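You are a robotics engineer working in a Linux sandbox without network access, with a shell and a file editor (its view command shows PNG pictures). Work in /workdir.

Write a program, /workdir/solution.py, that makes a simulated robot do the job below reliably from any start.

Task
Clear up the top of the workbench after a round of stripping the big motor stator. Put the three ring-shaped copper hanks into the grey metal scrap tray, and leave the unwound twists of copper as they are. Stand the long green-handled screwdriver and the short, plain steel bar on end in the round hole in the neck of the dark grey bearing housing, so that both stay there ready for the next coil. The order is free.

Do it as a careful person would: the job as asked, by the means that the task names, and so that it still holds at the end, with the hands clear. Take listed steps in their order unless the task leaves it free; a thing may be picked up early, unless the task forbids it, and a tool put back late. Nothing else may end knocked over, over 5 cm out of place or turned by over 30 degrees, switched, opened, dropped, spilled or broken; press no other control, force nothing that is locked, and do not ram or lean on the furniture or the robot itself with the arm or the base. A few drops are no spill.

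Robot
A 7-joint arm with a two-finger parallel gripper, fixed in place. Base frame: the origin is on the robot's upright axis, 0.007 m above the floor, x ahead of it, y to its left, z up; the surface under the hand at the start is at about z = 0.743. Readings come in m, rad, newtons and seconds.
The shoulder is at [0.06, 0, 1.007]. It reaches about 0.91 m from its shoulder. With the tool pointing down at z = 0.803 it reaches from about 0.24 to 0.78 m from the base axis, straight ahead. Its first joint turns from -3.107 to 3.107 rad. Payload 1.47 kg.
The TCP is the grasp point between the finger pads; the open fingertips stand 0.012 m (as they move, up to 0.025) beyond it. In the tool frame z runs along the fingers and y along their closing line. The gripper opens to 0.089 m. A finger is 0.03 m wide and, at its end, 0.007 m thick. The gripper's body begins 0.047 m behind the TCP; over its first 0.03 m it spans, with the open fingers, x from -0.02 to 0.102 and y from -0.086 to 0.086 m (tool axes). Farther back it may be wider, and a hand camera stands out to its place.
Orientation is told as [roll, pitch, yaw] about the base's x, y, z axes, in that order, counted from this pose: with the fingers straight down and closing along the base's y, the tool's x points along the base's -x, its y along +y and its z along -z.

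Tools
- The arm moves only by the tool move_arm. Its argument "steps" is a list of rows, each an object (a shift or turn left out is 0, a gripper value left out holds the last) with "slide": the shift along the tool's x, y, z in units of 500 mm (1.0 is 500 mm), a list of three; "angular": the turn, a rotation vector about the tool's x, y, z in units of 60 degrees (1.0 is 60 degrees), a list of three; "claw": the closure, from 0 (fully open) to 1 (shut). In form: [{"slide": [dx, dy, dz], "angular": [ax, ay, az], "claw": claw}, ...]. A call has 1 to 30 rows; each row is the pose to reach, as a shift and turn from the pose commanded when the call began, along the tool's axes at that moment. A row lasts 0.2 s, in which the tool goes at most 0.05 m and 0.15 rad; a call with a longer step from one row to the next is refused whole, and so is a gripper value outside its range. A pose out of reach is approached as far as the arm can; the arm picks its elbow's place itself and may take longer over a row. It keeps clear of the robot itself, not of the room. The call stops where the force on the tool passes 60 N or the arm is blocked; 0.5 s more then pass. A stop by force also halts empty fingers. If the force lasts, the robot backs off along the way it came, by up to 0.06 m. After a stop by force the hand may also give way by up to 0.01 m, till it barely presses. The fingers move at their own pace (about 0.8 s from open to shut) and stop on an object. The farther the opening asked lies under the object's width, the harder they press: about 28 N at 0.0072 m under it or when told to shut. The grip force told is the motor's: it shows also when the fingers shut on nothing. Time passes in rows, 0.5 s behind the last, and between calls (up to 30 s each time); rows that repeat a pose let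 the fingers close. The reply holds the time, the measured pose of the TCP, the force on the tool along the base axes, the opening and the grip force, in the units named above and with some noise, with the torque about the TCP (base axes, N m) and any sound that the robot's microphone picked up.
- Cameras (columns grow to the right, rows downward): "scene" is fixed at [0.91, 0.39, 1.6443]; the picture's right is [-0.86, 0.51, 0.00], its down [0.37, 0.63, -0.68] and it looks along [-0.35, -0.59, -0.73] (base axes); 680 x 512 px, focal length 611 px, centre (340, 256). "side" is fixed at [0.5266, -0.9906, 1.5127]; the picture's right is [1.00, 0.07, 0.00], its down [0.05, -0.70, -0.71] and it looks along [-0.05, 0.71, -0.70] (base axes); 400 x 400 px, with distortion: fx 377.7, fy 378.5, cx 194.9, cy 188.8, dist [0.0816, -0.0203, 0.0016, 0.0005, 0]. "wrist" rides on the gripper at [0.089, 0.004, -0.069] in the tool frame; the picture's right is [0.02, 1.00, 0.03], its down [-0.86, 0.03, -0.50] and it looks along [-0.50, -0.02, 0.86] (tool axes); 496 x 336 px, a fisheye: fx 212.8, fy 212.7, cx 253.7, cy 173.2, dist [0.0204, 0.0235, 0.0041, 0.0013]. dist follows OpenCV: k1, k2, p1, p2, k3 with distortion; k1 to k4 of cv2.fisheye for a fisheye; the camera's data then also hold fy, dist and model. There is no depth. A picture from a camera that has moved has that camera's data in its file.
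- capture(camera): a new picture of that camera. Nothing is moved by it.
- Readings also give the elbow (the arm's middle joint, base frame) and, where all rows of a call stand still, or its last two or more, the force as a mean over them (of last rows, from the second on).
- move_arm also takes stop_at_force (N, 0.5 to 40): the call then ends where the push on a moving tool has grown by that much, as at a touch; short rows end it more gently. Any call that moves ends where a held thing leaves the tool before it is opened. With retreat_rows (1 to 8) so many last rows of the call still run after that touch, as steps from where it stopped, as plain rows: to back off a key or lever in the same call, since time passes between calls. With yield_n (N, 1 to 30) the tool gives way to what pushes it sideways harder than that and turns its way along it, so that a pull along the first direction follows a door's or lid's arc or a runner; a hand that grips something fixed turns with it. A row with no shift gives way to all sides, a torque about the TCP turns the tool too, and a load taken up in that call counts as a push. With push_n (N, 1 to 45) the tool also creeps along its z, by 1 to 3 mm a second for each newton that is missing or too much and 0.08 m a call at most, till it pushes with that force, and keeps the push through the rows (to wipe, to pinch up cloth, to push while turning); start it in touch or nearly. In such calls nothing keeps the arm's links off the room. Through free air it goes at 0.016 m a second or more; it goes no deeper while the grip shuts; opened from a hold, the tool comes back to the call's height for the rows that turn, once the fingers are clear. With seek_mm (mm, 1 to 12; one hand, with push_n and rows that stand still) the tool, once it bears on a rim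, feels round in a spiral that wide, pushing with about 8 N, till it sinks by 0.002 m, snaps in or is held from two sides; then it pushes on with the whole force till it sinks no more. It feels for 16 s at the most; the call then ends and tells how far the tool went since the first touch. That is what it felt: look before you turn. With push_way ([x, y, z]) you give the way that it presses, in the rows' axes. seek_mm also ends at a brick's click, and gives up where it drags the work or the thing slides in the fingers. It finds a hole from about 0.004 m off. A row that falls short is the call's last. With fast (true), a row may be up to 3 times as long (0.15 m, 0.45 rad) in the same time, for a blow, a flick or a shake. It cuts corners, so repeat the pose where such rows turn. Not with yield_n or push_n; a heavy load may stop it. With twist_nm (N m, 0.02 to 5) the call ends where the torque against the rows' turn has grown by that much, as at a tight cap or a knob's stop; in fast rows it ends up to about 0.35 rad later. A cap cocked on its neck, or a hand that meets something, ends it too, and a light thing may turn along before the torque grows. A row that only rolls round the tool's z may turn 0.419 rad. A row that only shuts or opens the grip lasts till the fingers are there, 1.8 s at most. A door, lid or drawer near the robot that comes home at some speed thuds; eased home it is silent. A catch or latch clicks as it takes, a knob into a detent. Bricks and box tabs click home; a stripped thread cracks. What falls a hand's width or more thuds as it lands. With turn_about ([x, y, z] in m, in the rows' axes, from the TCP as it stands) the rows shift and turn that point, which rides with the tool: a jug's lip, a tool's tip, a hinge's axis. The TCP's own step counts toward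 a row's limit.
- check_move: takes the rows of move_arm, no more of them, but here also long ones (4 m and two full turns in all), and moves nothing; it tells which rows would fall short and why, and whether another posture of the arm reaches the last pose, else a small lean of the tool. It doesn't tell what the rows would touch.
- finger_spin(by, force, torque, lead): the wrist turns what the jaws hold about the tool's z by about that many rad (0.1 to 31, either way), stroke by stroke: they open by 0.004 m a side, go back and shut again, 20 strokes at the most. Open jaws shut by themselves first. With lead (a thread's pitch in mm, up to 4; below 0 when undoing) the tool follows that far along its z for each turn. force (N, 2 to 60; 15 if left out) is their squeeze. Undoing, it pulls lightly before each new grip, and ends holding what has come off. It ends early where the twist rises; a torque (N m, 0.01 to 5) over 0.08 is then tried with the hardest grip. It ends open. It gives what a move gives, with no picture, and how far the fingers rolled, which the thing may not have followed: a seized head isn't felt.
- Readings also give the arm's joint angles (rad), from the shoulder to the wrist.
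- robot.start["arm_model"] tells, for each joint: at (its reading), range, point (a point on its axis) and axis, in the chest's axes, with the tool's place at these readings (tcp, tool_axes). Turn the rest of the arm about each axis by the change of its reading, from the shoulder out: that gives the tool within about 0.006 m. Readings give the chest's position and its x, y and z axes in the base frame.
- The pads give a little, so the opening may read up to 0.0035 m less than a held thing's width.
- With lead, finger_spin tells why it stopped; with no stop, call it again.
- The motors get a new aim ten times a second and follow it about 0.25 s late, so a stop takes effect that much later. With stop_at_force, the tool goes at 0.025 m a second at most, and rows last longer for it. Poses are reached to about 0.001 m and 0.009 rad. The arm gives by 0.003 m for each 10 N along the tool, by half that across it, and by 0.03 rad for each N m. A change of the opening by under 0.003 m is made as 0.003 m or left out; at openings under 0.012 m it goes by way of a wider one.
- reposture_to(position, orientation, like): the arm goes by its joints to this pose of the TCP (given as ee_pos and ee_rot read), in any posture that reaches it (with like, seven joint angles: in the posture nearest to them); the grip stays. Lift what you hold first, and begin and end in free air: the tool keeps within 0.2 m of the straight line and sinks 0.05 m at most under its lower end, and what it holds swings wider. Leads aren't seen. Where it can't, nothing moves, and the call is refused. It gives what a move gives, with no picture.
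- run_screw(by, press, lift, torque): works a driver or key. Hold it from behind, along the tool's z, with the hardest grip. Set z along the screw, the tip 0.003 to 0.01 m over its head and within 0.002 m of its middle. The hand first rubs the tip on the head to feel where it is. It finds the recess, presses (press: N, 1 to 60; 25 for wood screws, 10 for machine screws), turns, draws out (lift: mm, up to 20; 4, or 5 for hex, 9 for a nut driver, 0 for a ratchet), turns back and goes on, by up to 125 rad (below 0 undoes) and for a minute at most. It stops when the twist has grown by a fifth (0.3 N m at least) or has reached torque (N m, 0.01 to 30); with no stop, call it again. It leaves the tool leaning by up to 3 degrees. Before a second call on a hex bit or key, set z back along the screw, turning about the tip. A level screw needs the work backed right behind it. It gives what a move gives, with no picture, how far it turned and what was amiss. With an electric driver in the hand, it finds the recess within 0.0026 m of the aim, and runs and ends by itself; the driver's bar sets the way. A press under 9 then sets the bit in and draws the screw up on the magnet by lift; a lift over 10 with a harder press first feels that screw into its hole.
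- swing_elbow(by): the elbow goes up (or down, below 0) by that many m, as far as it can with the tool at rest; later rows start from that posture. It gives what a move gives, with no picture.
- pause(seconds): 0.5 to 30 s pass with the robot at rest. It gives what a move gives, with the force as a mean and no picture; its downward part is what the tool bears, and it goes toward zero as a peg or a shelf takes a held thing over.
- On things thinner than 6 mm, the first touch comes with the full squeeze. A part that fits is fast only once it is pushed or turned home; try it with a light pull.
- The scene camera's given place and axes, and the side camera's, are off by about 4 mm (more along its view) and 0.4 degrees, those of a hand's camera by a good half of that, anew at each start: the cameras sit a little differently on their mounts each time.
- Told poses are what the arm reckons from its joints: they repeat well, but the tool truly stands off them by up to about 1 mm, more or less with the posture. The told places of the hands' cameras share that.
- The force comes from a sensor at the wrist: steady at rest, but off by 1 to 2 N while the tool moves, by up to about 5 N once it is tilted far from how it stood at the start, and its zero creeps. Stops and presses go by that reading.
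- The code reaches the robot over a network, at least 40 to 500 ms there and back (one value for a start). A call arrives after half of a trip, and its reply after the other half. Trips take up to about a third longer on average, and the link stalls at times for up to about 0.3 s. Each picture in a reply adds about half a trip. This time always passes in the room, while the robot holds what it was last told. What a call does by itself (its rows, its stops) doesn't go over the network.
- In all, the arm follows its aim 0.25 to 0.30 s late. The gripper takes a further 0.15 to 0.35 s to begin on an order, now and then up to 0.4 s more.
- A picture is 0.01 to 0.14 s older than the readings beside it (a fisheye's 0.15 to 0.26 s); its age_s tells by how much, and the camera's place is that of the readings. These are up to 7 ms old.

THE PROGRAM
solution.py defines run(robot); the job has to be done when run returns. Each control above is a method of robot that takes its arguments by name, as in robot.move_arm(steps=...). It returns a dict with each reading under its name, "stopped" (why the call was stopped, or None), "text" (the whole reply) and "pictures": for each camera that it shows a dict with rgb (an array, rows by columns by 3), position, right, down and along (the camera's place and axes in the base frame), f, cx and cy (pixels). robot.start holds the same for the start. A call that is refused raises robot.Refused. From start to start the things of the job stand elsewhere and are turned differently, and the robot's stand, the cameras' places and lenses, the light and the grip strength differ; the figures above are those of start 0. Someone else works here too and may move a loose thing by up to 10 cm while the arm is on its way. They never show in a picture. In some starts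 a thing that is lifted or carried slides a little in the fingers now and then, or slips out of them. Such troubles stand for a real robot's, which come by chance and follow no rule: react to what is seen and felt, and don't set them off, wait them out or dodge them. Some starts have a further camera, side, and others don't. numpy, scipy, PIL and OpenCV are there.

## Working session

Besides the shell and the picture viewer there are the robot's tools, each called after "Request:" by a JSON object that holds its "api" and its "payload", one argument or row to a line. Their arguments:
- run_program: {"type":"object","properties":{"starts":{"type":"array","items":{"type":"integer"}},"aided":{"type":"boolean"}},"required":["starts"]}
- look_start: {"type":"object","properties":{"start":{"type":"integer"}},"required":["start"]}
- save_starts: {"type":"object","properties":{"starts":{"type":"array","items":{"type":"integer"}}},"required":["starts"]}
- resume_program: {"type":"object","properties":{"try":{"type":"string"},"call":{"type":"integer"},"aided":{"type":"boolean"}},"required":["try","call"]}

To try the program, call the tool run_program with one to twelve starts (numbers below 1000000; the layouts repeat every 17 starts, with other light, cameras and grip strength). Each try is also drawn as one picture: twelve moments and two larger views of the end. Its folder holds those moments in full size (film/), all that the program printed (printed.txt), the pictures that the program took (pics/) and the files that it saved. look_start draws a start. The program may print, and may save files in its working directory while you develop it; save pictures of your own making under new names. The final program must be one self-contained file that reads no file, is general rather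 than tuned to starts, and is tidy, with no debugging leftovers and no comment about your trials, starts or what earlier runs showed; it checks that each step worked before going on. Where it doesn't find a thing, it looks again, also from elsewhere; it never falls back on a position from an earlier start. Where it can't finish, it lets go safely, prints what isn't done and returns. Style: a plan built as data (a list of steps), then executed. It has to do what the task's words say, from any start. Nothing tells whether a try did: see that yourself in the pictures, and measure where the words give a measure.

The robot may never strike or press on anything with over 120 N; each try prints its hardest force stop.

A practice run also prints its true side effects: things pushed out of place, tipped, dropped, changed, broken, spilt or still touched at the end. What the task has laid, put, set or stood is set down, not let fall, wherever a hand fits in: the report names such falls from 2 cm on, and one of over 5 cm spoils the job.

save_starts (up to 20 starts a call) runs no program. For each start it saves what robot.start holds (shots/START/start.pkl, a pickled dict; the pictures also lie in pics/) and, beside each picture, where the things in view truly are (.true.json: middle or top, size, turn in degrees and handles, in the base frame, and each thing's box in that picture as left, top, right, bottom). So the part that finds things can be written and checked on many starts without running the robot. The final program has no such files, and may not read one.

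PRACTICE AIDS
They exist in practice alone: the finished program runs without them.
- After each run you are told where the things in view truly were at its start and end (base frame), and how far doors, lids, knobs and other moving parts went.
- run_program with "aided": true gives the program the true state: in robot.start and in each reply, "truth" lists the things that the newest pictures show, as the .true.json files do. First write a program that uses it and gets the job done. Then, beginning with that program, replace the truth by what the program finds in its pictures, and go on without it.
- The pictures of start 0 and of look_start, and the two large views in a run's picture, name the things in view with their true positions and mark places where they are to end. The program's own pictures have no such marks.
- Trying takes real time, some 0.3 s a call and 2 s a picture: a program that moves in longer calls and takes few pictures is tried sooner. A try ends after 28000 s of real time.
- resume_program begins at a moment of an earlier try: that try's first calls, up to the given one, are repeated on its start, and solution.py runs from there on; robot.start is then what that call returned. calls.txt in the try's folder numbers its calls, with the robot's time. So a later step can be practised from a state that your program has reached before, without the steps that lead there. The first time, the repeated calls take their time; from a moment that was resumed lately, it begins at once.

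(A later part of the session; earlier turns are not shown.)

```bash
cd /workdir/dev; ls -la; wc -l m*.py; cat build.sh; cat m8b_probe.py
```

```text
total 276
drwxr-xr-x 2 agent agent  4096 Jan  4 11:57 .
drwxr-xr-x 8 agent agent  4096 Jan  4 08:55 ..
-rw-r--r-- 1 agent agent   820 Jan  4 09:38 an.py
-rw-r--r-- 1 agent agent  2434 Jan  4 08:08 base0.py
-rw-r--r-- 1 agent agent  2444 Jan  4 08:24 base1.py
-rw-r--r-- 1 agent agent  1978 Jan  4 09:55 bs.py
-rw-r--r-- 1 agent agent  1802 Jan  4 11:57 bs2.py
-rw-r--r-- 1 agent agent   258 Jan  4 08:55 build.sh
-rw-r--r-- 1 agent agent   681 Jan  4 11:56 bv.py
-rw-r--r-- 1 agent agent  1883 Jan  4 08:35 c1.py
-rw-r--r-- 1 agent agent   961 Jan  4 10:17 cl.py
-rw-r--r-- 1 agent agent  1523 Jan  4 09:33 coll.py
-rw-r--r-- 1 agent agent  2112 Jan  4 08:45 data.py
-rw-r--r-- 1 agent agent  5488 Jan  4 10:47 dbg.py
-rw-r--r-- 1 agent agent  1193 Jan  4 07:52 e1.py
-rw-r--r-- 1 agent agent  1401 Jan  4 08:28 e10.py
-rw-r--r-- 1 agent agent  3724 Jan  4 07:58 e2.py
-rw-r--r-- 1 agent agent  1165 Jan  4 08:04 e3.py
-rw-r--r-- 1 agent agent  2510 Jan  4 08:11 e4.py
-rw-r--r-- 1 agent agent  1632 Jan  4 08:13 e5.py
-rw-r--r-- 1 agent agent  2696 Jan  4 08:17 e6.py
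-rw-r--r-- 1 agent agent  2552 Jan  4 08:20 e7.py
-rw-r--r-- 1 agent agent  1919 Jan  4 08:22 e8.py
-rw-r--r-- 1 agent agent  1914 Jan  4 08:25 e9.py
-rw-r--r-- 1 agent agent   327 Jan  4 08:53 ed.py
-rw-r--r-- 1 agent agent   620 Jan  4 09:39 errs.py
-rw-r--r-- 1 agent agent    45 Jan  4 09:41 f1.py
-rw-r--r-- 1 agent agent    90 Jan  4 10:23 f2.py
-rw-r--r-- 1 agent agent   106 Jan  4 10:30 f3.py
-rw-r--r-- 1 agent agent  2220 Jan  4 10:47 fa.py
-rw-r--r-- 1 agent agent  1743 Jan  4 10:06 hv.py
-rw-r--r-- 1 agent agent   584 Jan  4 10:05 inj.py
-rw-r--r-- 1 agent agent   217 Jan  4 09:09 lg.sh
-rw-r--r-- 1 agent agent  1103 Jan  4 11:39 m0_head.py
-rw-r--r-- 1 agent agent  2648 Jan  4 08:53 m1_kin.py
-rw-r--r-- 1 agent agent  1979 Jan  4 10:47 m2_body.py
-rw-r--r-- 1 agent agent  4994 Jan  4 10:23 m3_arm.py
-rw-r--r-- 1 agent agent  2534 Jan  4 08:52 m4_cam.py
-rw-r--r-- 1 agent agent  6717 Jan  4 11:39 m5_shapes.py
-rw-r--r-- 1 agent agent  8810 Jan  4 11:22 m6_find.py
-rw-r--r-- 1 agent agent  3316 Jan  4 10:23 m7_world.py
-rw-r--r-- 1 agent agent 13949 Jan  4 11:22 m8_plan.py
-rw-r--r-- 1 agent agent  3393 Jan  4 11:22 m8b_probe.py
-rw-r--r-- 1 agent agent 18695 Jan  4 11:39 m9_job.py
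-rw-r--r-- 1 agent agent  2310 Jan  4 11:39 m9z_run.py
-rw-r--r-- 1 agent agent  1269 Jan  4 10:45 ov.py
-rw-r--r-- 1 agent agent  1345 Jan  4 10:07 pp.py
-rw-r--r-- 1 agent agent   735 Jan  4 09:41 pr.py
-rw-r--r-- 1 agent agent  1936 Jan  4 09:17 rl.py
-rw-r--r-- 1 agent agent   752 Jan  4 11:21 sc.py
-rw-r--r-- 1 agent agent   656 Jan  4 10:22 sp.py
-rw-r--r-- 1 agent agent   735 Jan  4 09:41 st.py
-rw-r--r-- 1 agent agent  1157 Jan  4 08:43 t_det.py
-rw-r--r-- 1 agent agent  1496 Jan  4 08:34 t_ik.py
-rw-r--r-- 1 agent agent   903 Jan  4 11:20 tf.py
-rw-r--r-- 1 agent agent   256 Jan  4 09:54 tr.py
-rw-r--r-- 1 agent agent   565 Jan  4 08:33 util.py
   42 m0_head.py
   50 m1_kin.py
   37 m2_body.py
  115 m3_arm.py
   52 m4_cam.py
  165 m5_shapes.py
  149 m6_find.py
   71 m7_world.py
  262 m8_plan.py
   79 m8b_probe.py
  361 m9_job.py
   66 m9z_run.py
 1449 total
cd /workdir/dev
cat m0_head.py m1_kin.py m2_body.py m3_arm.py m4_cam.py m5_shapes.py m6_find.py m7_world.py m8_plan.py m8b_probe.py m9_job.py m9z_run.py "$@" > ../solution.py
python -m pyflakes ../solution.py 2>/dev/null; python -m py_compile ../solution.py


# ---------------------------------------------------------------- feeling into the bore

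WALL_TOUCH, FLOOR_TOUCH = 1.1, 1.8
ENTRY_HEIGHT = RIM_HEIGHT + 0.025


class Probe:
    """Feels for a seat in the bore with the lower end of a held rod."""

    def __init__(self, arm, tip, bore):
        self.arm, self.tip_in_tool, self.bore = arm, tip, bore
        self.ahead = unit(arm.rot[:, 2] * [1, 1, 0])
        self.across = np.cross(UP, self.ahead)

    @property
    def tip(self):
        """Where the rod's end should be, from the foot of the bore's axis."""
        return self.arm.pos + self.arm.rot @ self.tip_in_tool - self.bore

    def rise_to(self, height):
        self.arm.shift((height - self.tip[2]) * UP, 0.006)

    def withdraw(self):
        self.rise_to(max(ENTRY_HEIGHT, self.tip[2] + 0.01))

    def sound(self, lowest=-0.03, force=FLOOR_TOUCH):
        """Sink until something is touched and tell at which height."""
        self.arm.shift((lowest - self.tip[2]) * UP, 0.002, force)
        return self.tip[2]

    def sidle(self, place):
        """Go level toward a place and tell whether a wall was met."""
        return self.arm.shift((place - self.tip) * [1, 1, 0], 0.001, WALL_TOUCH)

    def find_walls(self):
        """Get the tip into the bore; returns two places opposite each other where it meets the wall and the floor."""
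        for offset in (0, 0.02, -0.02, 0.04, -0.04):
            entry = offset * self.ahead
            self.arm.shift((entry - self.tip) * [1, 1, 0], 0.003, FLOOR_TOUCH)
            height, walls = self.sound() + 0.022, []
            for side in (self.across, -self.across):
                self.rise_to(height)
                if not self.sidle(entry + 0.025 * side):
                    break
                self.arm.shift(-0.002 * side)
                self.sound()
                walls.append(self.tip)
            else:
                return walls
            self.withdraw()
        raise Trouble("the bore wasn't felt")

    def seat_blade(self):
        """Lower the blade through the hole in the bore's floor and lean the shaft against the rim."""
        first, last = self.find_walls()
        ledge = max(first[2], last[2])
        for offset in (0, 0.007, -0.007, 0.014, -0.014):
            self.rise_to(ledge + 0.005)
            self.sidle((first + last) / 2 + offset * self.ahead)
            if self.sound(ledge - 0.025) < ledge - 0.006:
                self.arm.shift(0.001 * UP)
                self.arm.pivot(self.bore + self.tip, np.cross(UP, self.ahead) * LEAN, FLOOR_TOUCH)
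                return
        raise Trouble("the blade didn't find the middle of the bore")

    def seat_bar(self, leaning):
        """Stand the bar on the bore's floor close to the wall, on the side away from what leans there."""
        side = self.across * (-1 if leaning @ self.across > 0 else 1)
        for offset in (0, -0.007, 0.007, -0.018, 0.018):
            entry = offset * self.ahead + 0.007 * side
            self.arm.shift((entry - self.tip) * [1, 1, 0], 0.003, FLOOR_TOUCH)
            if self.sound(RIM_HEIGHT - 0.02) < RIM_HEIGHT - 0.015 and self.sidle(entry + 0.018 * side):
                self.arm.shift(-0.0015 * side)
                if self.sound(force=3) < LEDGE_HEIGHT + 0.02:
                    return
            self.withdraw()
        raise Trouble("the bar didn't reach the bore's floor")
```

```bash
cd /workdir/dev; cat m9_job.py m9z_run.py
```

```text
# ---------------------------------------------------------------- the work

class Job:
    def __init__(self, robot):
        self.arm = Arm(robot)
        self.world = World(self.arm.kinematics.shoulder)
        self.planner = Planner(self.arm, self.world)
        self.held, self.grasp, self.balks = None, None, 0
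        self.doubted, self.fumbled, self.laid = [], [], []
        self.searched = defaultdict(lambda: deque(maxlen=1))
        pictures = robot.start["pictures"]
        self.fixed_cameras = [camera for camera in pictures if camera != "wrist"]
        self.views = [self.view_of(picture) for picture in pictures.values()]
        wrist = self.view_of(pictures["wrist"])
        self.mount = (wrist.position - self.arm.pos) @ self.arm.rot, wrist.axes @ self.arm.rot

    # ---- moving and looking

    @property
    def load(self):
        """The held thing's spheres in the tool frame."""
        if not self.arm.gripping:
            return NOTHING
        return placed(self.held.body, -self.grasp.pos @ self.grasp.rot, self.grasp.rot.T)

    def on_bench(self, point):
        return np.array([*point[:2], self.world.top])

    def travel(self, pos, rot, posture):
        self.arm.glide(self.planner.route(posture, self.load), pos, rot)
        if self.arm.reading["elbow"][2] < self.arm.kinematics.forward(posture[None])[2][0, 3, 2] - 0.02:
            self.arm.raise_elbow()

    def view_of(self, picture):
        return View(picture, placed(np.vstack([hand_spheres(self.arm.width), self.load]), *self.arm.measured()))

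    def snap(self, camera="wrist"):
        self.views = self.views[-3:] + [self.view_of(self.arm.picture(camera))]
        return self.views[-1]

    def look(self, target, distance, used, slant=0.0):
        pos, rot, posture = self.planner.viewpoint(self.mount, target, distance, slant, self.load, used)
        used.append(pos + rot @ self.mount[0])
        self.travel(pos, rot, posture)
        return self.snap()

    def sightings(self, shape, view, middle, half, lenience=0.0):
        """Things of a shape in a view. The bar has no green handle, and the lever points toward the work."""
        found = detect(shape, view, self.on_bench(middle), half)
        if shape is BAR:
            line = np.linspace([-0.14, 0, BAR_RADIUS], [0.14, 0, BAR_RADIUS], 40)[None]
            found = [bar for bar in found if (view.sample(line @ bar.rot.T + bar.pos) @ REDDER < -0.3).sum() < 2]
        if shape is LEVER:
            backward = [lever.rot[:, 0] @ (self.world.middle - lever.pos) < 0 for lever in found]
            found = [fit(replace(lever, yaw=lever.yaw + np.pi * flip), view) for lever, flip in zip(found, backward)]
        return [thing for thing in found if thing.score > shape.needed - lenience]

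    def keep_up(self, view, but):
        """Follow the other loose things in a view that are no longer where they were."""
        for old in [thing for shape in (HOUSING, DRIVER, BAR, HANK) for thing in self.world.all(shape) if thing is not but]:
            if old.seen_in(view) < 0.9 or old.distance(view.position) > 0.35 or self.world.in_tray(old):
                continue
            others = [thing for thing in self.world.all(old.shape) if thing is not old]
            found = [thing for thing in self.sightings(old.shape, view, old.pos, 0.12)
                     if all(thing.distance(other.pos) > 0.03 for other in others)]
            if found and found[0].distance(old.pos) > 0.015:
                self.world.forget([old])
                self.world.enter(found[0])

    def searches(self):
        """Sets of views to search in: the latest ones, the fixed cameras, then the wrist's from along the bench."""
        yield list(self.views)
        yield [self.snap(camera) for camera in self.fixed_cameras]
        outward = (self.world.middle - self.world.shoulder) * [1, 1, 0]
        for side in (0, -0.2, -0.4, 0.2, 0.4):
            target = self.on_bench(self.world.shoulder + turn(side / np.linalg.norm(outward) * UP) @ outward)
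            with suppress(NoWay):
                yield [self.look(target, SURVEY_DISTANCE, self.searched[side])]

    def leads(self, shape, wanted):
        """Places to look for a thing: where it was, then what wider and wider searches turn up."""
        yield from sorted(filter(wanted, self.world.all(shape)), key=lambda thing: thing.distance(self.arm.pos))
        lenience = 0.25 if shape is LEVER else 0.12
        for views in self.searches():
            found = [thing for view in views for thing in self.sightings(shape, view, self.world.middle, 0.5, lenience)
                     if wanted(thing)]
            for _ in range(2):
                if found:
                    lead = max(found, key=lambda thing: thing.score)
                    found = [thing for thing in found if thing.distance(lead.pos) > 0.1]
                    yield lead

    def confirm(self, lead, wanted, used):
        """The thing at or near a lead, from a picture aimed at it; None if there is none."""
        shape = lead.shape
        for _ in range(3):
            view = self.look(lead.pos + shape.points[:, 2].mean() * UP, VIEW_DISTANCE[shape], used)
            found = self.sightings(shape, view, lead.pos, 0.15)
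            if shape is HANK:
                found = distinct(found + propped_hanks(view, self.on_bench(lead.pos)))
                found.sort(key=lambda hank: hank.distance(lead.pos))
                self.world.forget([lead])
            thing = next(filter(wanted, found), None)
            if thing is None:
                break
            self.world.enter(thing)
            self.keep_up(view, thing)
            if thing.distance(lead.pos) < 0.05:
                return thing
            lead, used = thing, []
        return None

    def locate(self, shape, wanted=lambda thing: True):
        used = []
        for lead in self.leads(shape, wanted):
            with suppress(NoWay):
                if thing := self.confirm(lead, wanted, used):
                    return thing
        raise Missing(f"the {shape.name} wasn't found")

    # ---- the bench

    def find_hanks(self):
        """A first idea of where the work lies, from any camera; the wrist looks round if none shows it."""
        start = self.arm.joints
        for swing in (0, 0.4, -0.4, 0.8, -0.8):
            if swing:
                postures = np.linspace(self.arm.joints, start + swing * np.eye(7)[0], 12)
                self.arm.glide(postures, *(part[0] for part in self.arm.kinematics.forward(postures[-1:])[:2]))
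                self.views = [self.snap(camera) for camera in ("wrist", *self.fixed_cameras)]
            ahead = self.world.shoulder + [0.3, 0, 0]
            found = [hank for view in self.views for hank in self.sightings(HANK, view, ahead, 0.8, 0.1)]
            hanks = [hank for hank in distinct(main_cluster(found))[:HANKS] if hank.score > HANK.needed]
            if len(hanks) > 1:
                return hanks
        raise Trouble("no hanks were found")

    def survey(self):
        """Find the work and look it over from above."""
        self.world = self.planner.world = World(self.world.shoulder)
        for hank in self.find_hanks():
            self.world.enter(hank)
        self.arm.raise_elbow()
        middle = np.mean([hank.pos for hank in self.world.all(HANK)], 0)
        view = self.look(middle, SURVEY_DISTANCE, [])
        hanks = main_cluster(self.sightings(HANK, view, middle, 0.4))[:HANKS]
        if len(hanks) < 2:
            raise Trouble("the hanks weren't seen from above")
        self.world.things, self.world.middle = [], np.mean([hank.pos for hank in hanks], 0)
        others = [thing for shape in (HOUSING, DRIVER, BAR) for thing in self.sightings(shape, view, middle, 0.35)[:1]]
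        for thing in hanks + others:
            self.world.enter(thing)

    def feel_bench(self):
        """Touch the bench inside a hank to learn its height."""
        self.arm.open_to(0.014)
        hank = self.locate(HANK)
        self.world.enter(hank := replace(hank, pos=self.on_bench(hank.pos)))
        pokes = pinches([(0, 0, way, 0) for way in np.arange(6) * np.pi / 6], [(0, 0), (0.2, 1), (0.4, 2)], [(0, 0)], 0.014)
        grasps, postures = self.planner.picks(hank, pokes, 0.014, self.views[-1])
        index, posture = self.planner.cheapest(
            grasps.cost, lambda i: (self.planner.effort(self.arm.joints, postures[i]), postures[i]))
        self.approach(hank, grasps[index], posture)
        level = self.arm.pos[2] - HOVER - 0.001
        touched = self.arm.shift(-UP * (HOVER + 0.03), 0.002, 3)
        rise = self.arm.pos[2] - level
        self.arm.shift(UP * HOVER)
        if not touched or rise > 0.02 or self.locate(HANK).distance(hank.pos) > 0.012:
            raise Trouble("the bench wasn't felt where it should be")
        self.world.top += rise
        self.world.things = [replace(thing, pos=self.on_bench(thing.pos)) for thing in self.world.things]
        self.world.middle = self.on_bench(self.world.middle)

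    def find_lever(self):
        """The press stands beside the work, not behind it; its lever juts out over the bench and has to be kept clear of."""
        middle, shoulder = self.world.middle, self.world.shoulder
        farthest = np.linalg.norm((middle - shoulder)[:2]) + 0.15
        self.locate(LEVER, lambda lever: lever.distance(middle) > 0.2 and lever.distance(shoulder) < farthest)

    # ---- taking and letting go

    def approach(self, thing, grasp, posture):
        """Hover over a grasp and make sure that the thing is still there, unless a second look has just found it there."""
        pos, rot = grasp.tool(thing.pos, thing.rot)
        self.travel(pos + HOVER * thing.up, rot, posture)
        view = self.snap()
        along, across = unit(rot.T[:2] * [1, 1, 0])
        again = max((fit(replace(thing, pos=thing.pos + step * along), view) for step in (0, 0.035, -0.035)),
                    key=lambda other: other.score - 2 * other.distance(thing.pos))
        shift, seen = again.pos - thing.pos, thing.seen_in(view)
        moved = again.score < 0.35 * seen or abs(shift @ across) > 0.012 or abs(shift @ along) > 0.016
        if moved and seen > 0.25 and all(thing.distance(place) > 0.01 for place in self.doubted):
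            self.doubted.append(thing.pos)
            raise Trouble(f"the {thing.shape.name} isn't where it was")

    def take(self, thing, goals):
        """Pick a thing up by a grasp that also suits one of the goals."""
        handling = HANDLING[thing.shape]
        grasps, postures = self.planner.picks(thing, grasps_on(thing), handling.opening, self.views[-1])
        for place in self.fumbled:
            grasps.cost += np.linalg.norm(grasps.tool(thing.pos, thing.rot)[0] - place, axis=1) < 0.025
        index = self.planner.transfer(grasps, postures, goals, handling.opening)[0]
        self.arm.open_to(handling.opening)
        self.approach(thing, grasps[index], postures[index])
        place = self.arm.pos - HOVER * thing.up
        rise = self.arm.lower(HOVER, 0.006, 3, thing.up)
        self.arm.shift(0.0012 * UP)
        if rise < handling.widths[1]:
            self.arm.open_to(0)
        if not (rise < handling.widths[1] and handling.widths[0] < self.arm.width < handling.widths[1]):
            self.fumbled.append(place)
            self.arm.open_to(handling.opening)
            self.arm.shift(place + HOVER * thing.up - self.arm.pos)
            raise Trouble(f"the fingers didn't close on the {thing.shape.name}")
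        self.held, self.arm.least_width = thing, 0.7 * handling.widths[0]
        self.grasp = replace(grasps[index], pos=grasps.pos[index] + max(rise, 0) * UP)
        self.world.forget([thing])
        self.arm.shift(HOVER * UP, 0.008)

    def carry(self, goals):
        opening = HANDLING[self.held.shape].opening
        self.travel(*self.planner.transfer(self.grasp[None], self.arm.joints[None], goals, opening)[1:])

    def held_place(self):
        rot = self.arm.rot @ self.grasp.rot.T
        return Thing(self.held.shape, self.on_bench(self.arm.pos - rot @ self.grasp.pos), bearing(rot[:, 0]), self.held.size)

    def let_go(self, rise):
        """Note where the held thing lies now, open and rise."""
        self.world.things.append(self.held_place())
        opening, self.held = HANDLING[self.held.shape].opening, None
        self.arm.open_to(opening)
        self.arm.shift(rise * UP, 0.01)

    def put_back(self):
        """Lay the held thing down where it came from, or else right below the hand."""
        with suppress(NoWay):
            self.carry(bench_goals(self.held))
        self.arm.lower(self.world.heights(placed(self.load, self.arm.pos, self.arm.rot)).min(), 0.03, 4)
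        self.let_go(HOVER)

    def recover(self, patience=1):
        """Take a thing that has slipped out to lie under the hand, and put back one that keeps failing to go in."""
        self.balks = self.balks + 1 if self.arm.gripping else 0
        if self.balks > patience:
            self.balks = 0
            self.put_back()
        elif self.held and not self.arm.gripping:
            self.let_go(0.03)

    # ---- hanks

    def stowed(self, hank):
        """Whether a hank lies where one was laid in the tray; one that merely fell in is to be laid anew."""
        return any(np.linalg.norm(hank.pos - place) < 0.025 for place in self.laid)

    def unstowed(self, hank):
        near = hank.distance(self.world.middle) < 0.4 or hank.distance(self.world.one(TRAY).pos) < 0.2
        return near and not self.stowed(hank)

    def look_at_tray(self):
        """Find the tray again; a view that hides part of its rim doesn't overrule a slightly different earlier one."""
        known, tray = self.world.all(TRAY), self.locate(TRAY)
        for old in known:
            if old.seen_in(self.views[-1]) < 0.92 and old.distance(tray.pos) < 0.025:
                self.world.enter(old)

    def next_hank(self):
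        """A hank to be taken; one that doesn't lie flat is measured from more sides."""
        hank = self.locate(HANK, self.unstowed)
        if hank.pos[2] > self.world.top:
            views, used = self.views[-1:], [self.views[-1].position]
            for _ in range(2):
                with suppress(NoWay):
                    views.append(self.look(hank.pos, VIEW_DISTANCE[HANK], used, 0.5))
            self.world.forget([hank])
            hank = hank_in_space(hank, views)
            self.world.things.append(hank)
        return hank

    def stow_hank(self, count):
        if self.arm.gripping:
            self.look_at_tray()
        else:
            hank = self.next_hank()
            self.take(hank, tray_goals(self.world, hank, HANKS - count))
        self.carry(tray_goals(self.world, self.held, HANKS - count))
        tray, above = self.world.one(TRAY), self.arm.pos[2]
        lying = [hank for hank in self.world.all(HANK) if hank.distance(self.held_place().pos) < 0.18]
        met_wall = False
        for nudges in range(4):
            rise = self.arm.lower(TRAY_HEIGHT + 0.017, 0.012, 4)
            on_wall, middle = rise > HANK_HEIGHT + 0.01, self.held_place().pos
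            if not on_wall and (rise < 0.01 or not lying or met_wall or nudges > 1):
                self.laid.append(middle)
                return self.let_go(above - self.arm.pos[2])
            met_wall = met_wall or on_wall
            way = tray.pos - middle if on_wall else middle - min(lying, key=lambda hank: hank.distance(middle)).pos
            self.arm.shift((above - self.arm.pos[2]) * UP, 0.01)
            self.arm.shift(0.012 * unit(way))
        raise Trouble("the hank didn't go down into the tray")

    def hanks_stowed(self, count):
        """Look whether so many hanks lie in the tray where they were laid, in sight or under another."""
        self.look_at_tray()
        view, expected = self.views[-1], list(filter(self.stowed, self.world.all(HANK)))
        seen = [hank for hank in (fit(hank, view) for hank in expected) if hank.score > 0.42]
        seen = distinct([*seen, *filter(self.world.in_tray, self.sightings(HANK, view, self.world.one(TRAY).pos, 0.2))])
        explained = [min(expected, key=lambda old: old.distance(hank.pos), default=None) for hank in seen]
        covered = [old for old in expected if old not in explained and any(old.distance(hank.pos) < 0.07 for hank in seen)]
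        self.world.forget(expected + list(filter(self.world.in_tray, self.world.all(HANK))))
        self.world.things += seen + covered
        return sum(map(self.stowed, seen + covered)) >= count

    # ---- rods

    def stand_rod(self, shape):
        self.locate(HOUSING)
        if not self.arm.gripping:
            rod = self.locate(shape)
            self.world.standing.pop(shape, None)
            self.take(rod, bore_goals(self.world, rod))
        bore = self.world.one(HOUSING).pos
        self.carry(bore_goals(self.world, self.held))
        ends = (np.outer((0.5, -0.5), [HANDLING[shape].length, 0, 0]) - self.grasp.pos) @ self.grasp.rot
        probe = Probe(self.arm, min(ends, key=lambda end: self.arm.rot[2] @ end), bore)
        try:
            if shape is DRIVER:
                probe.seat_blade()
            else:
                probe.seat_bar(self.world.lean_of(DRIVER))
        except Trouble:
            probe.withdraw()
            raise
        self.held = None
        self.arm.open_to(0.02)
        self.arm.open_to(0.045)
        ways = bearing(probe.ahead) + np.linspace(-1, 1, 40) * (1 if shape is DRIVER else np.pi)
        self.world.standing[shape] = rod_spheres(shape, *resting_poses(shape, bore, ways))
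        self.arm.shift(-RETREAT * probe.ahead, 0.006)

    def rod_stands(self, shape):
        """Look whether the rod rises out of the bore, and note how it leans.

        The bar shows only from the side, and not from where the screwdriver is in line with it.
        """
        bore, standing = self.world.one(HOUSING).pos, self.world.standing
        used = [bore + 0.36 * UP + way * self.world.lean_of(DRIVER) for way in (0.18, -0.18) if shape is BAR]
        for slant in (0.7, 0.7, 0.7) if shape is BAR else (0, 0.4, 0.7):
            with suppress(NoWay):
                view = self.look(bore + 0.15 * UP, 0.28, used, slant)
                view.hide(np.vstack([NOTHING] + [standing[rod] for rod in standing if rod is not shape]))
                score, spheres = standing_rod(shape, view, bore)
                if score > 0.6:
                    standing[shape] = spheres
                    return True
        return False

    def clear_hand(self):
        self.travel(*self.planner.viewpoint(self.mount, self.world.middle, SURVEY_DISTANCE, 0, self.load, []))


# ---------------------------------------------------------------- the plan

@dataclass(frozen=True)
class Step:
    """What is to be brought about and how. The act raises Trouble where it goes wrong; the check looks at its result."""
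    aim: str
    act: Callable
    args: tuple = ()
    check: Callable = None
    attempts: int = 6
    check_first: bool = False


def hank_step(count):
    return Step(f"{count} of {HANKS} hanks in the tray", Job.stow_hank, (count,), Job.hanks_stowed)


def rod_step(shape):
    return Step(f"the {shape.name} standing in the housing", Job.stand_rod, (shape,), Job.rod_stands)


GOALS = [hank_step(HANKS), rod_step(DRIVER), rod_step(BAR)]
PLAN = [
    Step("the work found", Job.survey, attempts=3),
    Step("the bench felt", Job.feel_bench),
    Step(f"the {LEVER.name} found", Job.find_lever, attempts=2),
    *[Step(f"the {shape.name} found", Job.locate, (shape,), attempts=2) for shape in (HOUSING, DRIVER, BAR, TRAY)],
    *[hank_step(count) for count in range(1, HANKS)],
    *GOALS,
    *[replace(goal, check_first=True) for goal in GOALS],
    Step("the hand clear", Job.clear_hand, attempts=2),
]


def attempt(job, step):
    """Act and check. A thing that lies nowhere may be in its place already, which the check will tell."""
    job.recover()
    with suppress(Missing if step.check else ()):
        step.act(job, *step.args)
    return step.check is None or step.check(job, *step.args)


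def execute(job, step, errors):
    """Try a step until its result is seen; if it never is, lay down what the hand holds."""
    for count in range(step.attempts):
        try:
            if step.check(job, *step.args) if step.check_first and not count else attempt(job, step):
                return True
            print(f"{step.aim}: not seen")
        except errors as trouble:
            print(f"{step.aim}: {trouble}")
    with suppress(*errors):
        job.recover(patience=0)
    return False


def run(robot):
    job, reached = Job(robot), {}
    for step in PLAN:
        reached[step.aim] = execute(job, step, (Trouble, robot.Refused))
        if job.world.middle is None:
            break
    missing = [step.aim for step in (*GOALS, PLAN[-1]) if not reached.get(step.aim)]
    print("Not done: " + "; ".join(missing) if missing else "All done.")
```

```bash
cd /workdir/dev; cat m0_head.py m3_arm.py m5_shapes.py m6_find.py
```

```text
"""Clear the workbench: copper hanks into the scrap tray, screwdriver and bar into the housing's bore."""
from collections import defaultdict, deque
from contextlib import suppress
from dataclasses import dataclass, field, replace
from itertools import product
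from typing import Callable

import cv2
import numpy as np
from scipy.interpolate import interp1d
from scipy.ndimage import binary_opening, grey_closing
from scipy.spatial import cKDTree
from scipy.spatial.transform import Rotation, Slerp

UP = np.array([0.0, 0.0, 1.0])


# ---------------------------------------------------------------- geometry

def unit(v):
    return v / np.maximum(np.linalg.norm(v, axis=-1, keepdims=True), 1e-9)


def turn(rotvec):
    return Rotation.from_rotvec(rotvec).as_matrix()


def heading(angle):
    return np.stack([np.cos(angle), np.sin(angle), np.zeros_like(angle)], axis=-1)


def bearing(v):
    return np.arctan2(v[..., 1], v[..., 0])


def angle_between(rot_a, rot_b):
    return Rotation.from_matrix(rot_a.T @ rot_b).magnitude()


def wrap(angle):
    return (angle + np.pi) % (2 * np.pi) - np.pi


class Trouble(Exception):
    """A step went otherwise than planned."""


class NoWay(Trouble):
    """No safe pose or route was found."""


class Missing(Trouble):
    """A thing wasn't found lying anywhere."""


class Arm:
    """Moves the tool and keeps track of its commanded pose and of its grip."""

    def __init__(self, robot):
        self.robot, self.kinematics = robot, Kinematics(robot.start)
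        self.reading = robot.start
        self.pos, self.rot = self.measured()
        self.least_width = None

    @property
    def gripping(self):
        return self.least_width is not None

    @property
    def joints(self):
        return np.array(self.reading["joint angles"])

    @property
    def width(self):
        return self.reading["width"]

    def measured(self):
        rot = Rotation.from_euler("xyz", self.reading["ee_rot"]).as_matrix() @ TOOL_AT_ZERO
        return np.array(self.reading["ee_pos"]), rot

    def note(self, reading):
        """Take in a reply; returns whether the tool has reached its commanded pose."""
        self.reading = reading
        pos, rot = self.measured()
        off, askew = np.linalg.norm(pos - self.pos), angle_between(rot, self.rot)
        if reading["stopped"] or off > 0.006 or not self.gripping:
            self.pos = pos
        if askew > 0.025:
            self.rot = rot
        if self.gripping and self.width < self.least_width:
            self.least_width = None
            raise Trouble("it has left the fingers")
        return off < 0.01 and askew < 0.04

    def follow(self, positions, rotations, force=None):
        """Go through the poses, a row each. With a force, stop at a touch and tell whether there was one."""
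        guard = {"stop_at_force": force} if force else {}
        for first in range(0, len(positions), 30):
            poses = list(zip(positions[first:first + 30], rotations[first:first + 30]))
            rows = [{"slide": ((pos - self.pos) @ self.rot / 0.5).tolist(),
                     "angular": (Rotation.from_matrix(self.rot.T @ rot).as_rotvec() / np.radians(60)).tolist()}
                    for pos, rot in poses]
            reading = self.robot.move_arm(steps=rows, **guard)
            self.pos, self.rot = poses[-1]
            reached = self.note(reading)
            if reading["stopped"] and force:
                return True
            if reading["stopped"]:
                raise Trouble(reading["stopped"])
            if not reached:
                raise NoWay("the arm fell short of its pose")
        return False

    def shift(self, way, pace=0.015, force=None):
        """Go straight by pace metres a row."""
        count = int(np.linalg.norm(way) / pace) + 1
        return self.follow(np.linspace(self.pos, self.pos + way, count + 1)[1:], [self.rot] * count, force)

    def lower(self, depth, beyond, force, up=UP):
        """Sink to a surface expected at a depth, slowly over the last stretch; returns how much higher it stopped."""
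        level = self.pos @ up - depth
        if not self.shift(-up * max(depth - 0.008, 0), 0.004, force):
            self.shift(up * (level - beyond - self.pos @ up), 0.0015, force)
        return self.pos @ up - level

    def pivot(self, point, rotvec, force):
        """Turn slowly about a point until something is touched."""
        turns = turn(np.linspace(np.zeros(3), rotvec, int(np.linalg.norm(rotvec) / 0.012) + 2)[1:])
        return self.follow(point + turns @ (self.pos - point), turns @ self.rot, force)

    def glide(self, postures, pos, rot):
        """Follow the tool's track along a row of postures, easing in and out, and end exactly at a pose."""
        track, turns = self.kinematics.forward(postures)[:2]
        share = np.linspace(0, 1, len(postures))[:, None]
        track = track + (1 - share) * (self.pos - track[0]) + share * (pos - track[-1])
        first, last = Rotation.from_matrix([self.rot @ turns[0].T, rot @ turns[-1].T]).as_rotvec()
        turns = Rotation.from_matrix(turn((1 - share) * first + share * last) @ turns)
        pace, turning = (0.025, 0.09) if self.gripping else (0.04, 0.13)
        rows = np.maximum(np.linalg.norm(np.diff(track, axis=0), axis=1) / pace,
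                          (turns[1:] * turns[:-1].inv()).magnitude() / turning)
        clock = np.cumsum(np.r_[0, rows + 1e-6])
        count = int(clock[-1]) + 4
        speed = np.minimum(np.minimum(np.arange(1, count + 1), np.arange(count, 0, -1)), 4)
        times = np.cumsum(speed) / speed.sum() * clock[-1]
        self.follow(interp1d(clock, track, axis=0)(times), Slerp(clock, turns)(times).as_matrix())

    def raise_elbow(self):
        self.note(self.robot.swing_elbow(by=0.2))

    def open_to(self, width):
        self.least_width = None
        self.note(self.robot.move_arm(steps=[{"claw": 1 - width / FULL_OPENING}] * 2))

    def picture(self, camera):
        self.note(self.robot.pause(seconds=0.5))
        return self.robot.capture(camera=camera)["pictures"][camera]


# ---------------------------------------------------------------- the things

HANKS = 3
HANK_AXES, HANK_WALL, HANK_HEIGHT = np.array([0.059, 0.036]), 0.018, 0.022
BAR_LENGTH, BAR_RADIUS = 0.18, 0.0054
DRIVER_LENGTH, SHAFT_RADIUS, HANDLE_RADIUS, COLLAR_X = 0.324, 0.004, 0.015, -0.028
BORE_RADIUS, NECK_RADIUS, RIM_HEIGHT, LEDGE_HEIGHT = 0.021, 0.027, 0.072, 0.0155
TRAY_HALF, TRAY_HEIGHT = np.array([0.167, 0.122]), 0.051

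BRIGHTER, REDDER, YELLOWER = np.eye(3)


def oval(a, b, z, count):
    """Points of an ellipse and their outward normals."""
    ring = heading(np.arange(count) * 2 * np.pi / count)
    return ring * [a, b, 0] + z * UP, unit(ring * [b, a, 0])


def stroke(start, end, count):
    """Points of a straight edge and the normals to its right."""
    return np.linspace(start, end, count), np.tile(unit(np.cross(np.subtract(end, start), UP)), (count, 1))


def flanks(x0, x1, radius, z0, z1, count):
    """Both long edges of a round piece that lies along x."""
    edges = stroke([x0, -radius, z0], [x1, -radius, z1], count), stroke([x1, radius, z1], [x0, radius, z0], count)
    return [np.vstack(part) for part in zip(*edges)]


def tip_edge(x, radius, z, count):
    """The end of a round piece; it faces along x for a positive radius."""
    return stroke([x, -radius / 2, z], [x, radius / 2, z], count)


def frame_edges(half, z, count):
    corners = np.array([[1, -1, 0], [1, 1, 0], [-1, 1, 0], [-1, -1, 0]]) * [*half, 0] + z * UP
    sides = [stroke(0.97 * a + 0.03 * b, 0.03 * a + 0.97 * b, count) for a, b in zip(corners, np.roll(corners, -1, 0))]
    return [np.vstack(part) for part in zip(*sides)]


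def beads(points, radius):
    return np.column_stack([points, np.full(len(points), radius)])


class Shape:
    """How a kind of thing looks from above and what room it takes.

    An edge is (points, normals, contrast): the contrast weighs the channels' difference from inside to outside.
    """

    def __init__(self, name, edges, body, period, stretch, needed, grain=0.004):
        self.name, self.period, self.stretch = name, period, np.array(stretch)
        self.needed, self.grain = needed, grain
        self.points = np.vstack([edge[0] for edge in edges])
        self.normals = np.vstack([edge[1] for edge in edges])
        self.contrast = np.vstack([np.tile(edge[2], (len(edge[0]), 1)) for edge in edges])
        self.body = np.vstack(body)


def ring_shape(axes, stretch):
    edges = [(*oval(*(axes + HANK_WALL / 2), HANK_HEIGHT / 2, 48), 7 * REDDER),
             (*oval(*(axes - HANK_WALL / 2), HANK_HEIGHT / 2, 40), -7 * REDDER)]
    return Shape("hank", edges, [beads(oval(*axes, HANK_HEIGHT / 2, 28)[0], 0.011)], np.pi, stretch, 0.55)


HANK = ring_shape(HANK_AXES, (0.06, 0.06))
BAR = Shape(
    "steel bar",
    [(*flanks(-0.087, 0.087, BAR_RADIUS, BAR_RADIUS, BAR_RADIUS, 30), -14 * REDDER),
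     (*tip_edge(BAR_LENGTH / 2, BAR_RADIUS, BAR_RADIUS, 8), -14 * REDDER),
     (*tip_edge(-BAR_LENGTH / 2, -BAR_RADIUS, BAR_RADIUS, 8), -14 * REDDER)],
    [beads(np.linspace([-0.085, 0, BAR_RADIUS], [0.085, 0, BAR_RADIUS], 18), BAR_RADIUS)], np.pi, (0.03, 0), 0.75)
DRIVER = Shape(
    "screwdriver",
    [(*flanks(-0.145, -0.075, HANDLE_RADIUS, 0.016, 0.014, 14), -4 * REDDER),
     (*flanks(-0.060, -0.033, 0.012, 0.014, 0.013, 6), -4 * REDDER),
     (*tip_edge(-DRIVER_LENGTH / 2, -HANDLE_RADIUS, 0.017, 6), -4 * REDDER),
     (*tip_edge(COLLAR_X, HANDLE_RADIUS, 0.015, 6), -4 * REDDER),
     (*flanks(-0.02, 0.13, SHAFT_RADIUS, 0.012, 0.006, 20), -14 * REDDER),
     (*tip_edge(DRIVER_LENGTH / 2, SHAFT_RADIUS, 0.005, 4), -14 * REDDER)],
    [beads(np.linspace([-0.148, 0, 0.017], [-0.042, 0, 0.014], 10), HANDLE_RADIUS),
     beads(np.linspace([-0.025, 0, 0.013], [0.157, 0, 0.006], 19), 0.005)], 2 * np.pi, (0.03, 0), 0.65)
HOUSING = Shape(
    "bearing housing",
    [(*oval(BORE_RADIUS, BORE_RADIUS, RIM_HEIGHT, 40), -2 * BRIGHTER),
     (*oval(0.0435, 0.0435, 0.055, 40), 4 * BRIGHTER),
     (*oval(0.068, 0.068, 0.006, 30), -14 * REDDER)],
    [beads(oval(0.024, 0.024, z, 24)[0], 0.003) for z in (0.069, 0.06)]
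    + [beads(oval(0.036, 0.036, z, 18)[0], 0.013) for z in (0.044, 0.025)]
    + [beads(oval(0.072, 0.072, 0.006, 30)[0], 0.012)], 0, (0, 0), 0.45)
TRAY = Shape(
    "scrap tray",
    [(*frame_edges(TRAY_HALF + 0.001, TRAY_HEIGHT, 30), -9 * (REDDER + YELLOWER)),
     (*frame_edges(TRAY_HALF - 0.002, TRAY_HEIGHT, 15), -4 * BRIGHTER)],
    [beads(frame_edges(TRAY_HALF, z, 36)[0], 0.005) for z in (0.046, 0.033, 0.02, 0.007)], np.pi, (0.12, 0.12), 0.5, 0.01)
LEVER = Shape(
    "press lever",
    [(*flanks(-0.07, 0.07, 0.009, 0.172, 0.140, 24), 5 * REDDER),
     (*tip_edge(0.0735, 0.009, 0.139, 8), 5 * REDDER),
     (*tip_edge(-0.0735, -0.009, 0.173, 8), 5 * REDDER)],
    [beads(np.linspace([-0.26, 0, 0.215], [0.082, 0, 0.137], 36), 0.015)]
    + [beads(np.linspace([x, 0.04, 0.03], [x, 0.04, 0.22], 6), 0.05) for x in (-0.19, -0.26)],
    2 * np.pi, (0.04, 0), 0.72)

SURVEY_DISTANCE = 0.39
VIEW_DISTANCE = {HANK: 0.24, BAR: 0.24, DRIVER: 0.27, HOUSING: 0.25, TRAY: 0.37, LEVER: 0.24}


@dataclass(frozen=True)
class Handling:
    """The opening to take a thing with and the widths of a good grip on it.

    A rod also has a length and a streak (from, to, radius, contrast) that shows when it stands, measured from its foot.
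    """
    opening: float
    widths: tuple
    length: float = 0.0
    streak: tuple = ()


HANDLING = {
    HANK: Handling(0.054, (0.012, 0.04)),
    BAR: Handling(0.034, (0.007, 0.014), BAR_LENGTH, (0.105, 0.17, BAR_RADIUS, -10 * REDDER - 4 * BRIGHTER)),
    DRIVER: Handling(0.034, (0.005, 0.011), DRIVER_LENGTH, (0.2, 0.3, HANDLE_RADIUS, -4 * REDDER)),
}


@dataclass(frozen=True, eq=False)
class Thing:
    """A shape at a place: the middle of its underside, its turn and its size against the usual one."""
    shape: Shape
    pos: np.ndarray
    yaw: float
    size: np.ndarray = field(default_factory=lambda: np.ones(2))
    score: float = 0.0
    tilt: np.ndarray = field(default_factory=lambda: np.eye(3))

    @property
    def rot(self):
        return self.tilt @ turn(self.yaw * UP)

    @property
    def up(self):
        return self.tilt @ UP

    @property
    def body(self):
        return self.shape.body * [*self.size, 1, 1]

    @property
    def spheres(self):
        return placed(self.body, self.pos, self.rot)

    @property
    def outline(self):
        return (self.shape.points * [*self.size, 1]) @ self.rot.T + self.pos

    def distance(self, point):
        return np.linalg.norm((point - self.pos)[:2])

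    def seen_in(self, view):
        """The share of its outline that a view takes in."""
        return np.isfinite(view.sample(self.outline[None])[..., 0]).mean()


# ---------------------------------------------------------------- finding things

def agreement(thing, view, poses, reach):
    """How well the view bears out the thing's edges at each pose (x, y, yaw, length scale, width scale)."""
    shape, rot = thing.shape, (thing.tilt @ turn(np.outer(poses[:, 2], UP))).transpose(0, 2, 1)
    scale = np.column_stack([poses[:, 3:], np.ones(len(poses))])[:, None]
    points = (shape.points * scale) @ rot + np.column_stack([poses[:, :2], np.full(len(poses), thing.pos[2])])[:, None]
    across = reach * shape.normals @ rot
    votes = np.tanh(((view.sample(points - across) - view.sample(points + across)) * shape.contrast).sum(2))
    return np.nan_to_num(votes).mean(1)


def fit(guess, view):
    """The thing near a guess that agrees best with the view, by line searches from coarse to fine."""
    shape, pose = guess.shape, np.array([*guess.pos[:2], guess.yaw, *guess.size])
    length, width = np.abs(shape.points[:, :2]).max(0)
    along, across = np.pad(guess.rot.T[:2, :2], ((0, 0), (0, 3)))
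    spin, longer, wider = np.diag([0, 0, 1 / length, 1 / length, 1 / width])[2:]
    pairs = zip(((across, spin), (along, longer), (across, wider)), (shape.period, *shape.stretch))
    moves = [across, along] + [spin] * bool(shape.period)
    moves += [(shift + sign * change) / 2 for (shift, change), free in pairs if free for sign in (1, -1)]
    for span, reach in (3 * shape.grain, shape.grain), (2 * shape.grain, 0.003), (shape.grain, 0.002), (0.003, 0.002):
        for move in moves:
            poses = pose + np.outer(np.linspace(-span, span, 17), move)
            poses[:, 3:] = np.clip(poses[:, 3:], 1 - shape.stretch, 1 + shape.stretch)
            scores = agreement(guess, view, poses, reach) - 1e-4 * np.abs(np.arange(17) - 8)
            weights = np.exp((scores - scores.max()) / 0.004) * (np.abs(np.arange(17) - scores.argmax()) <= 3)
            pose = np.average(poses, 0, weights)
    score = agreement(guess, view, pose[None], 0.003)[0]
    return replace(guess, pos=np.array([*pose[:2], guess.pos[2]]), yaw=pose[2], size=pose[3:], score=score)


def guesses(shape, view, middle, half, count, step=0.004):
    """Likely places of a shape, from a vote of its edges over a square of the bench."""
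    margin = int(np.linalg.norm(shape.points[:, :2], axis=1).max() / step) + 4
    cells = 2 * int(half / step) + 1
    plane = grid(middle, (cells // 2 + margin) * step, step)
    levels = np.round(shape.points[:, 2] / 0.006) * 0.006
    blur = shape.grain / step
    turns = np.arange(0, max(shape.period, 0.01), 1.3 * blur / margin)
    votes, slopes, maps = np.zeros((len(turns), cells, cells), np.float32), {}, {}
    for point, normal, contrast, level in zip(shape.points, shape.normals, shape.contrast, levels):
        kind = (level, *contrast)
        if kind not in slopes:
            image = view.sample(plane + level * UP) @ contrast.astype(np.float32)
            slopes[kind] = [cv2.GaussianBlur(np.nan_to_num(d) * blur, (0, 0), 0.6 * blur) for d in np.gradient(image)]
        for vote, yaw in zip(votes, turns):
            sector = round((bearing(normal) + yaw) / (np.pi / 8)) % 16
            if (kind, sector) not in maps:
                (cos, sin, _), (dy, dx) = heading(sector * np.pi / 8).astype(np.float32), slopes[kind]
                maps[kind, sector] = np.tanh(-2 * (dx * cos + dy * sin) - 0.5 * abs(dy * cos - dx * sin))
            spot = complex(*point[:2]) * np.exp(1j * yaw) / step
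            column, row = margin + round(spot.real), margin + round(spot.imag)
            vote += maps[kind, sector][row:row + cells, column:column + cells]
    best, found = votes.max(0) / len(levels), []
    while len(found) < count and best.max() > 0.4 * shape.needed:
        row, column = np.unravel_index(best.argmax(), best.shape)
        found.append(Thing(shape, plane[margin + row, margin + column], turns[votes[:, row, column].argmax()]))
        cv2.circle(best, (int(column), int(row)), int(0.03 / step), 0, -1)
    return found


def distinct(things):
    """The surest first, without those that repeat a surer one."""
    kept = []
    for thing in sorted(things, key=lambda thing: -thing.score):
        if all(thing.distance(other.pos) > 0.03 for other in kept):
            kept.append(thing)
    return kept


def detect(shape, view, middle, half):
    """What may be things of a shape in a square round the middle."""
    return distinct(fit(guess, view) for guess in guesses(shape, view, middle, half, 6))


def propped_hanks(view, middle):
    """Hanks that lie on something or lean against it, and so look larger or narrower from above."""
    return [replace(ring, shape=HANK, size=ring.size * squash, score=ring.score - 0.1) for squash in ([1, 1], [1, 0.6])
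            for ring in detect(ring_shape(HANK_AXES * squash, (0.2, 0.3)), view, middle + HANK_HEIGHT * UP, 0.1)
            if ring.score - 0.1 > HANK.needed]


def tube_votes(view, points, tangents, radius, contrast):
    """How well a view bears out either flank of a round tube through the points; NaN where it isn't seen."""
    sideways = unit(np.cross(tangents, points - view.position))
    return np.tanh([(view.sample(points + 0.5 * radius * side) - view.sample(points + (radius + 0.004) * side)) @ contrast
                    for side in (sideways, -sideways)])


def hank_in_space(guess, views):
    """A propped hank with its height and tilt, from views of several sides."""
    random, (line, normals) = np.random.default_rng(0), oval(*HANK_AXES, HANK_HEIGHT / 2, 32)
    poses = np.r_[guess.pos, 0, 0, 0, 1][None]
    for spread in np.geomspace(0.025, 0.0007, 16):
        poses = random.choice(poses, 1500) + spread * random.normal(size=(1500, 7)) * [0.5, 0.5, 1, 25, 25, 8, 4]
        poses[:, 6] = np.clip(poses[:, 6], 0.93, 1.07)
        rot = (turn(poses[:, 3:6]) @ guess.rot).transpose(0, 2, 1)
        points, tangents = poses[:, None, :3] + poses[:, None, 6:] * line @ rot, np.cross(UP, normals) @ rot
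        scores = np.nan_to_num([tube_votes(view, points, tangents, HANK_WALL / 2, 7 * REDDER) for view in views])
        poses = poses[np.argsort(-scores.mean((0, 1, 3)))[:25]]
    best = poses.mean(0)
    return replace(guess, pos=best[:3], tilt=turn(best[3:6]), size=np.full(2, best[6]))


def stray_copper(view, thing):
    """Points round a thing where something else lies that is much redder than the ground."""
    ground = view.sample((thing.outline + 0.009 * thing.shape.normals @ thing.rot.T)[None]) @ REDDER
    plane = grid(0.01 * UP, 0.14, 0.003) @ thing.rot.T + thing.pos
    points = plane[binary_opening(view.sample(plane) @ REDDER > np.nanpercentile(ground, 30) + 0.2)]
    return points[cKDTree(thing.spheres[:, :3]).query(points)[0] > 0.016]


def main_cluster(hanks):
    """Those of some would-be hanks that lie together where the evidence is strongest."""
    clusters = [[other for other in hanks if other.distance(hank.pos) < 0.25] for hank in hanks]
    return max(clusters, key=lambda cluster: sum(hank.score - 0.4 for hank in cluster), default=[])


def resting_poses(shape, bore, ways):
    """Feet and axes of rods as they may stand in the bore, one for each way that they pass its rim."""
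    count, random = len(ways), np.random.default_rng(1)
    at_rim = heading(ways) * random.uniform(0.013, 0.018, (count, 1)) + RIM_HEIGHT * UP
    if shape is DRIVER:
        feet = -heading(ways) * random.uniform(-0.004, 0.011, (count, 1))
    else:
        feet = heading(ways + random.normal(0, 1.5, count)) * 0.014 + LEDGE_HEIGHT * UP
    return bore + feet, unit(at_rim - feet)


def rod_spheres(shape, feet, axes):
    """The room that rods take when they stand on these feet along these axes."""
    along = HANDLING[shape].length / 2 - shape.body[:, 0]
    return np.vstack([np.column_stack([foot + np.outer(along, axis), shape.body[:, 3]]) for foot, axis in zip(feet, axes)])


def standing_rod(shape, view, bore):
    """Score and spheres of the rod that best explains a streak rising out of the bore, seen against the bench."""
    count, random, (start, end, radius, contrast) = 8000, np.random.default_rng(0), HANDLING[shape].streak
    feet, axes = resting_poses(shape, bore, random.uniform(0, 2 * np.pi, count))
    feet += random.normal(0, 0.0015, (count, 3))
    points = feet[:, None] + np.linspace(start, end, 16)[:, None] * axes[:, None]
    rays = points - view.position
    beside_housing = np.linalg.norm(view.position + rays * (bore - view.position)[2] / rays[..., 2:] - bore, axis=2) > 0.07
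    votes = np.where(beside_housing, tube_votes(view, points, axes[:, None], radius, contrast).min(0), np.nan)
    scores = np.nansum(votes, 1) / np.maximum(np.isfinite(votes).sum(1), 12)
    best = [scores.argmax()]
    return scores.max(), rod_spheres(shape, feet[best], axes[best])
```

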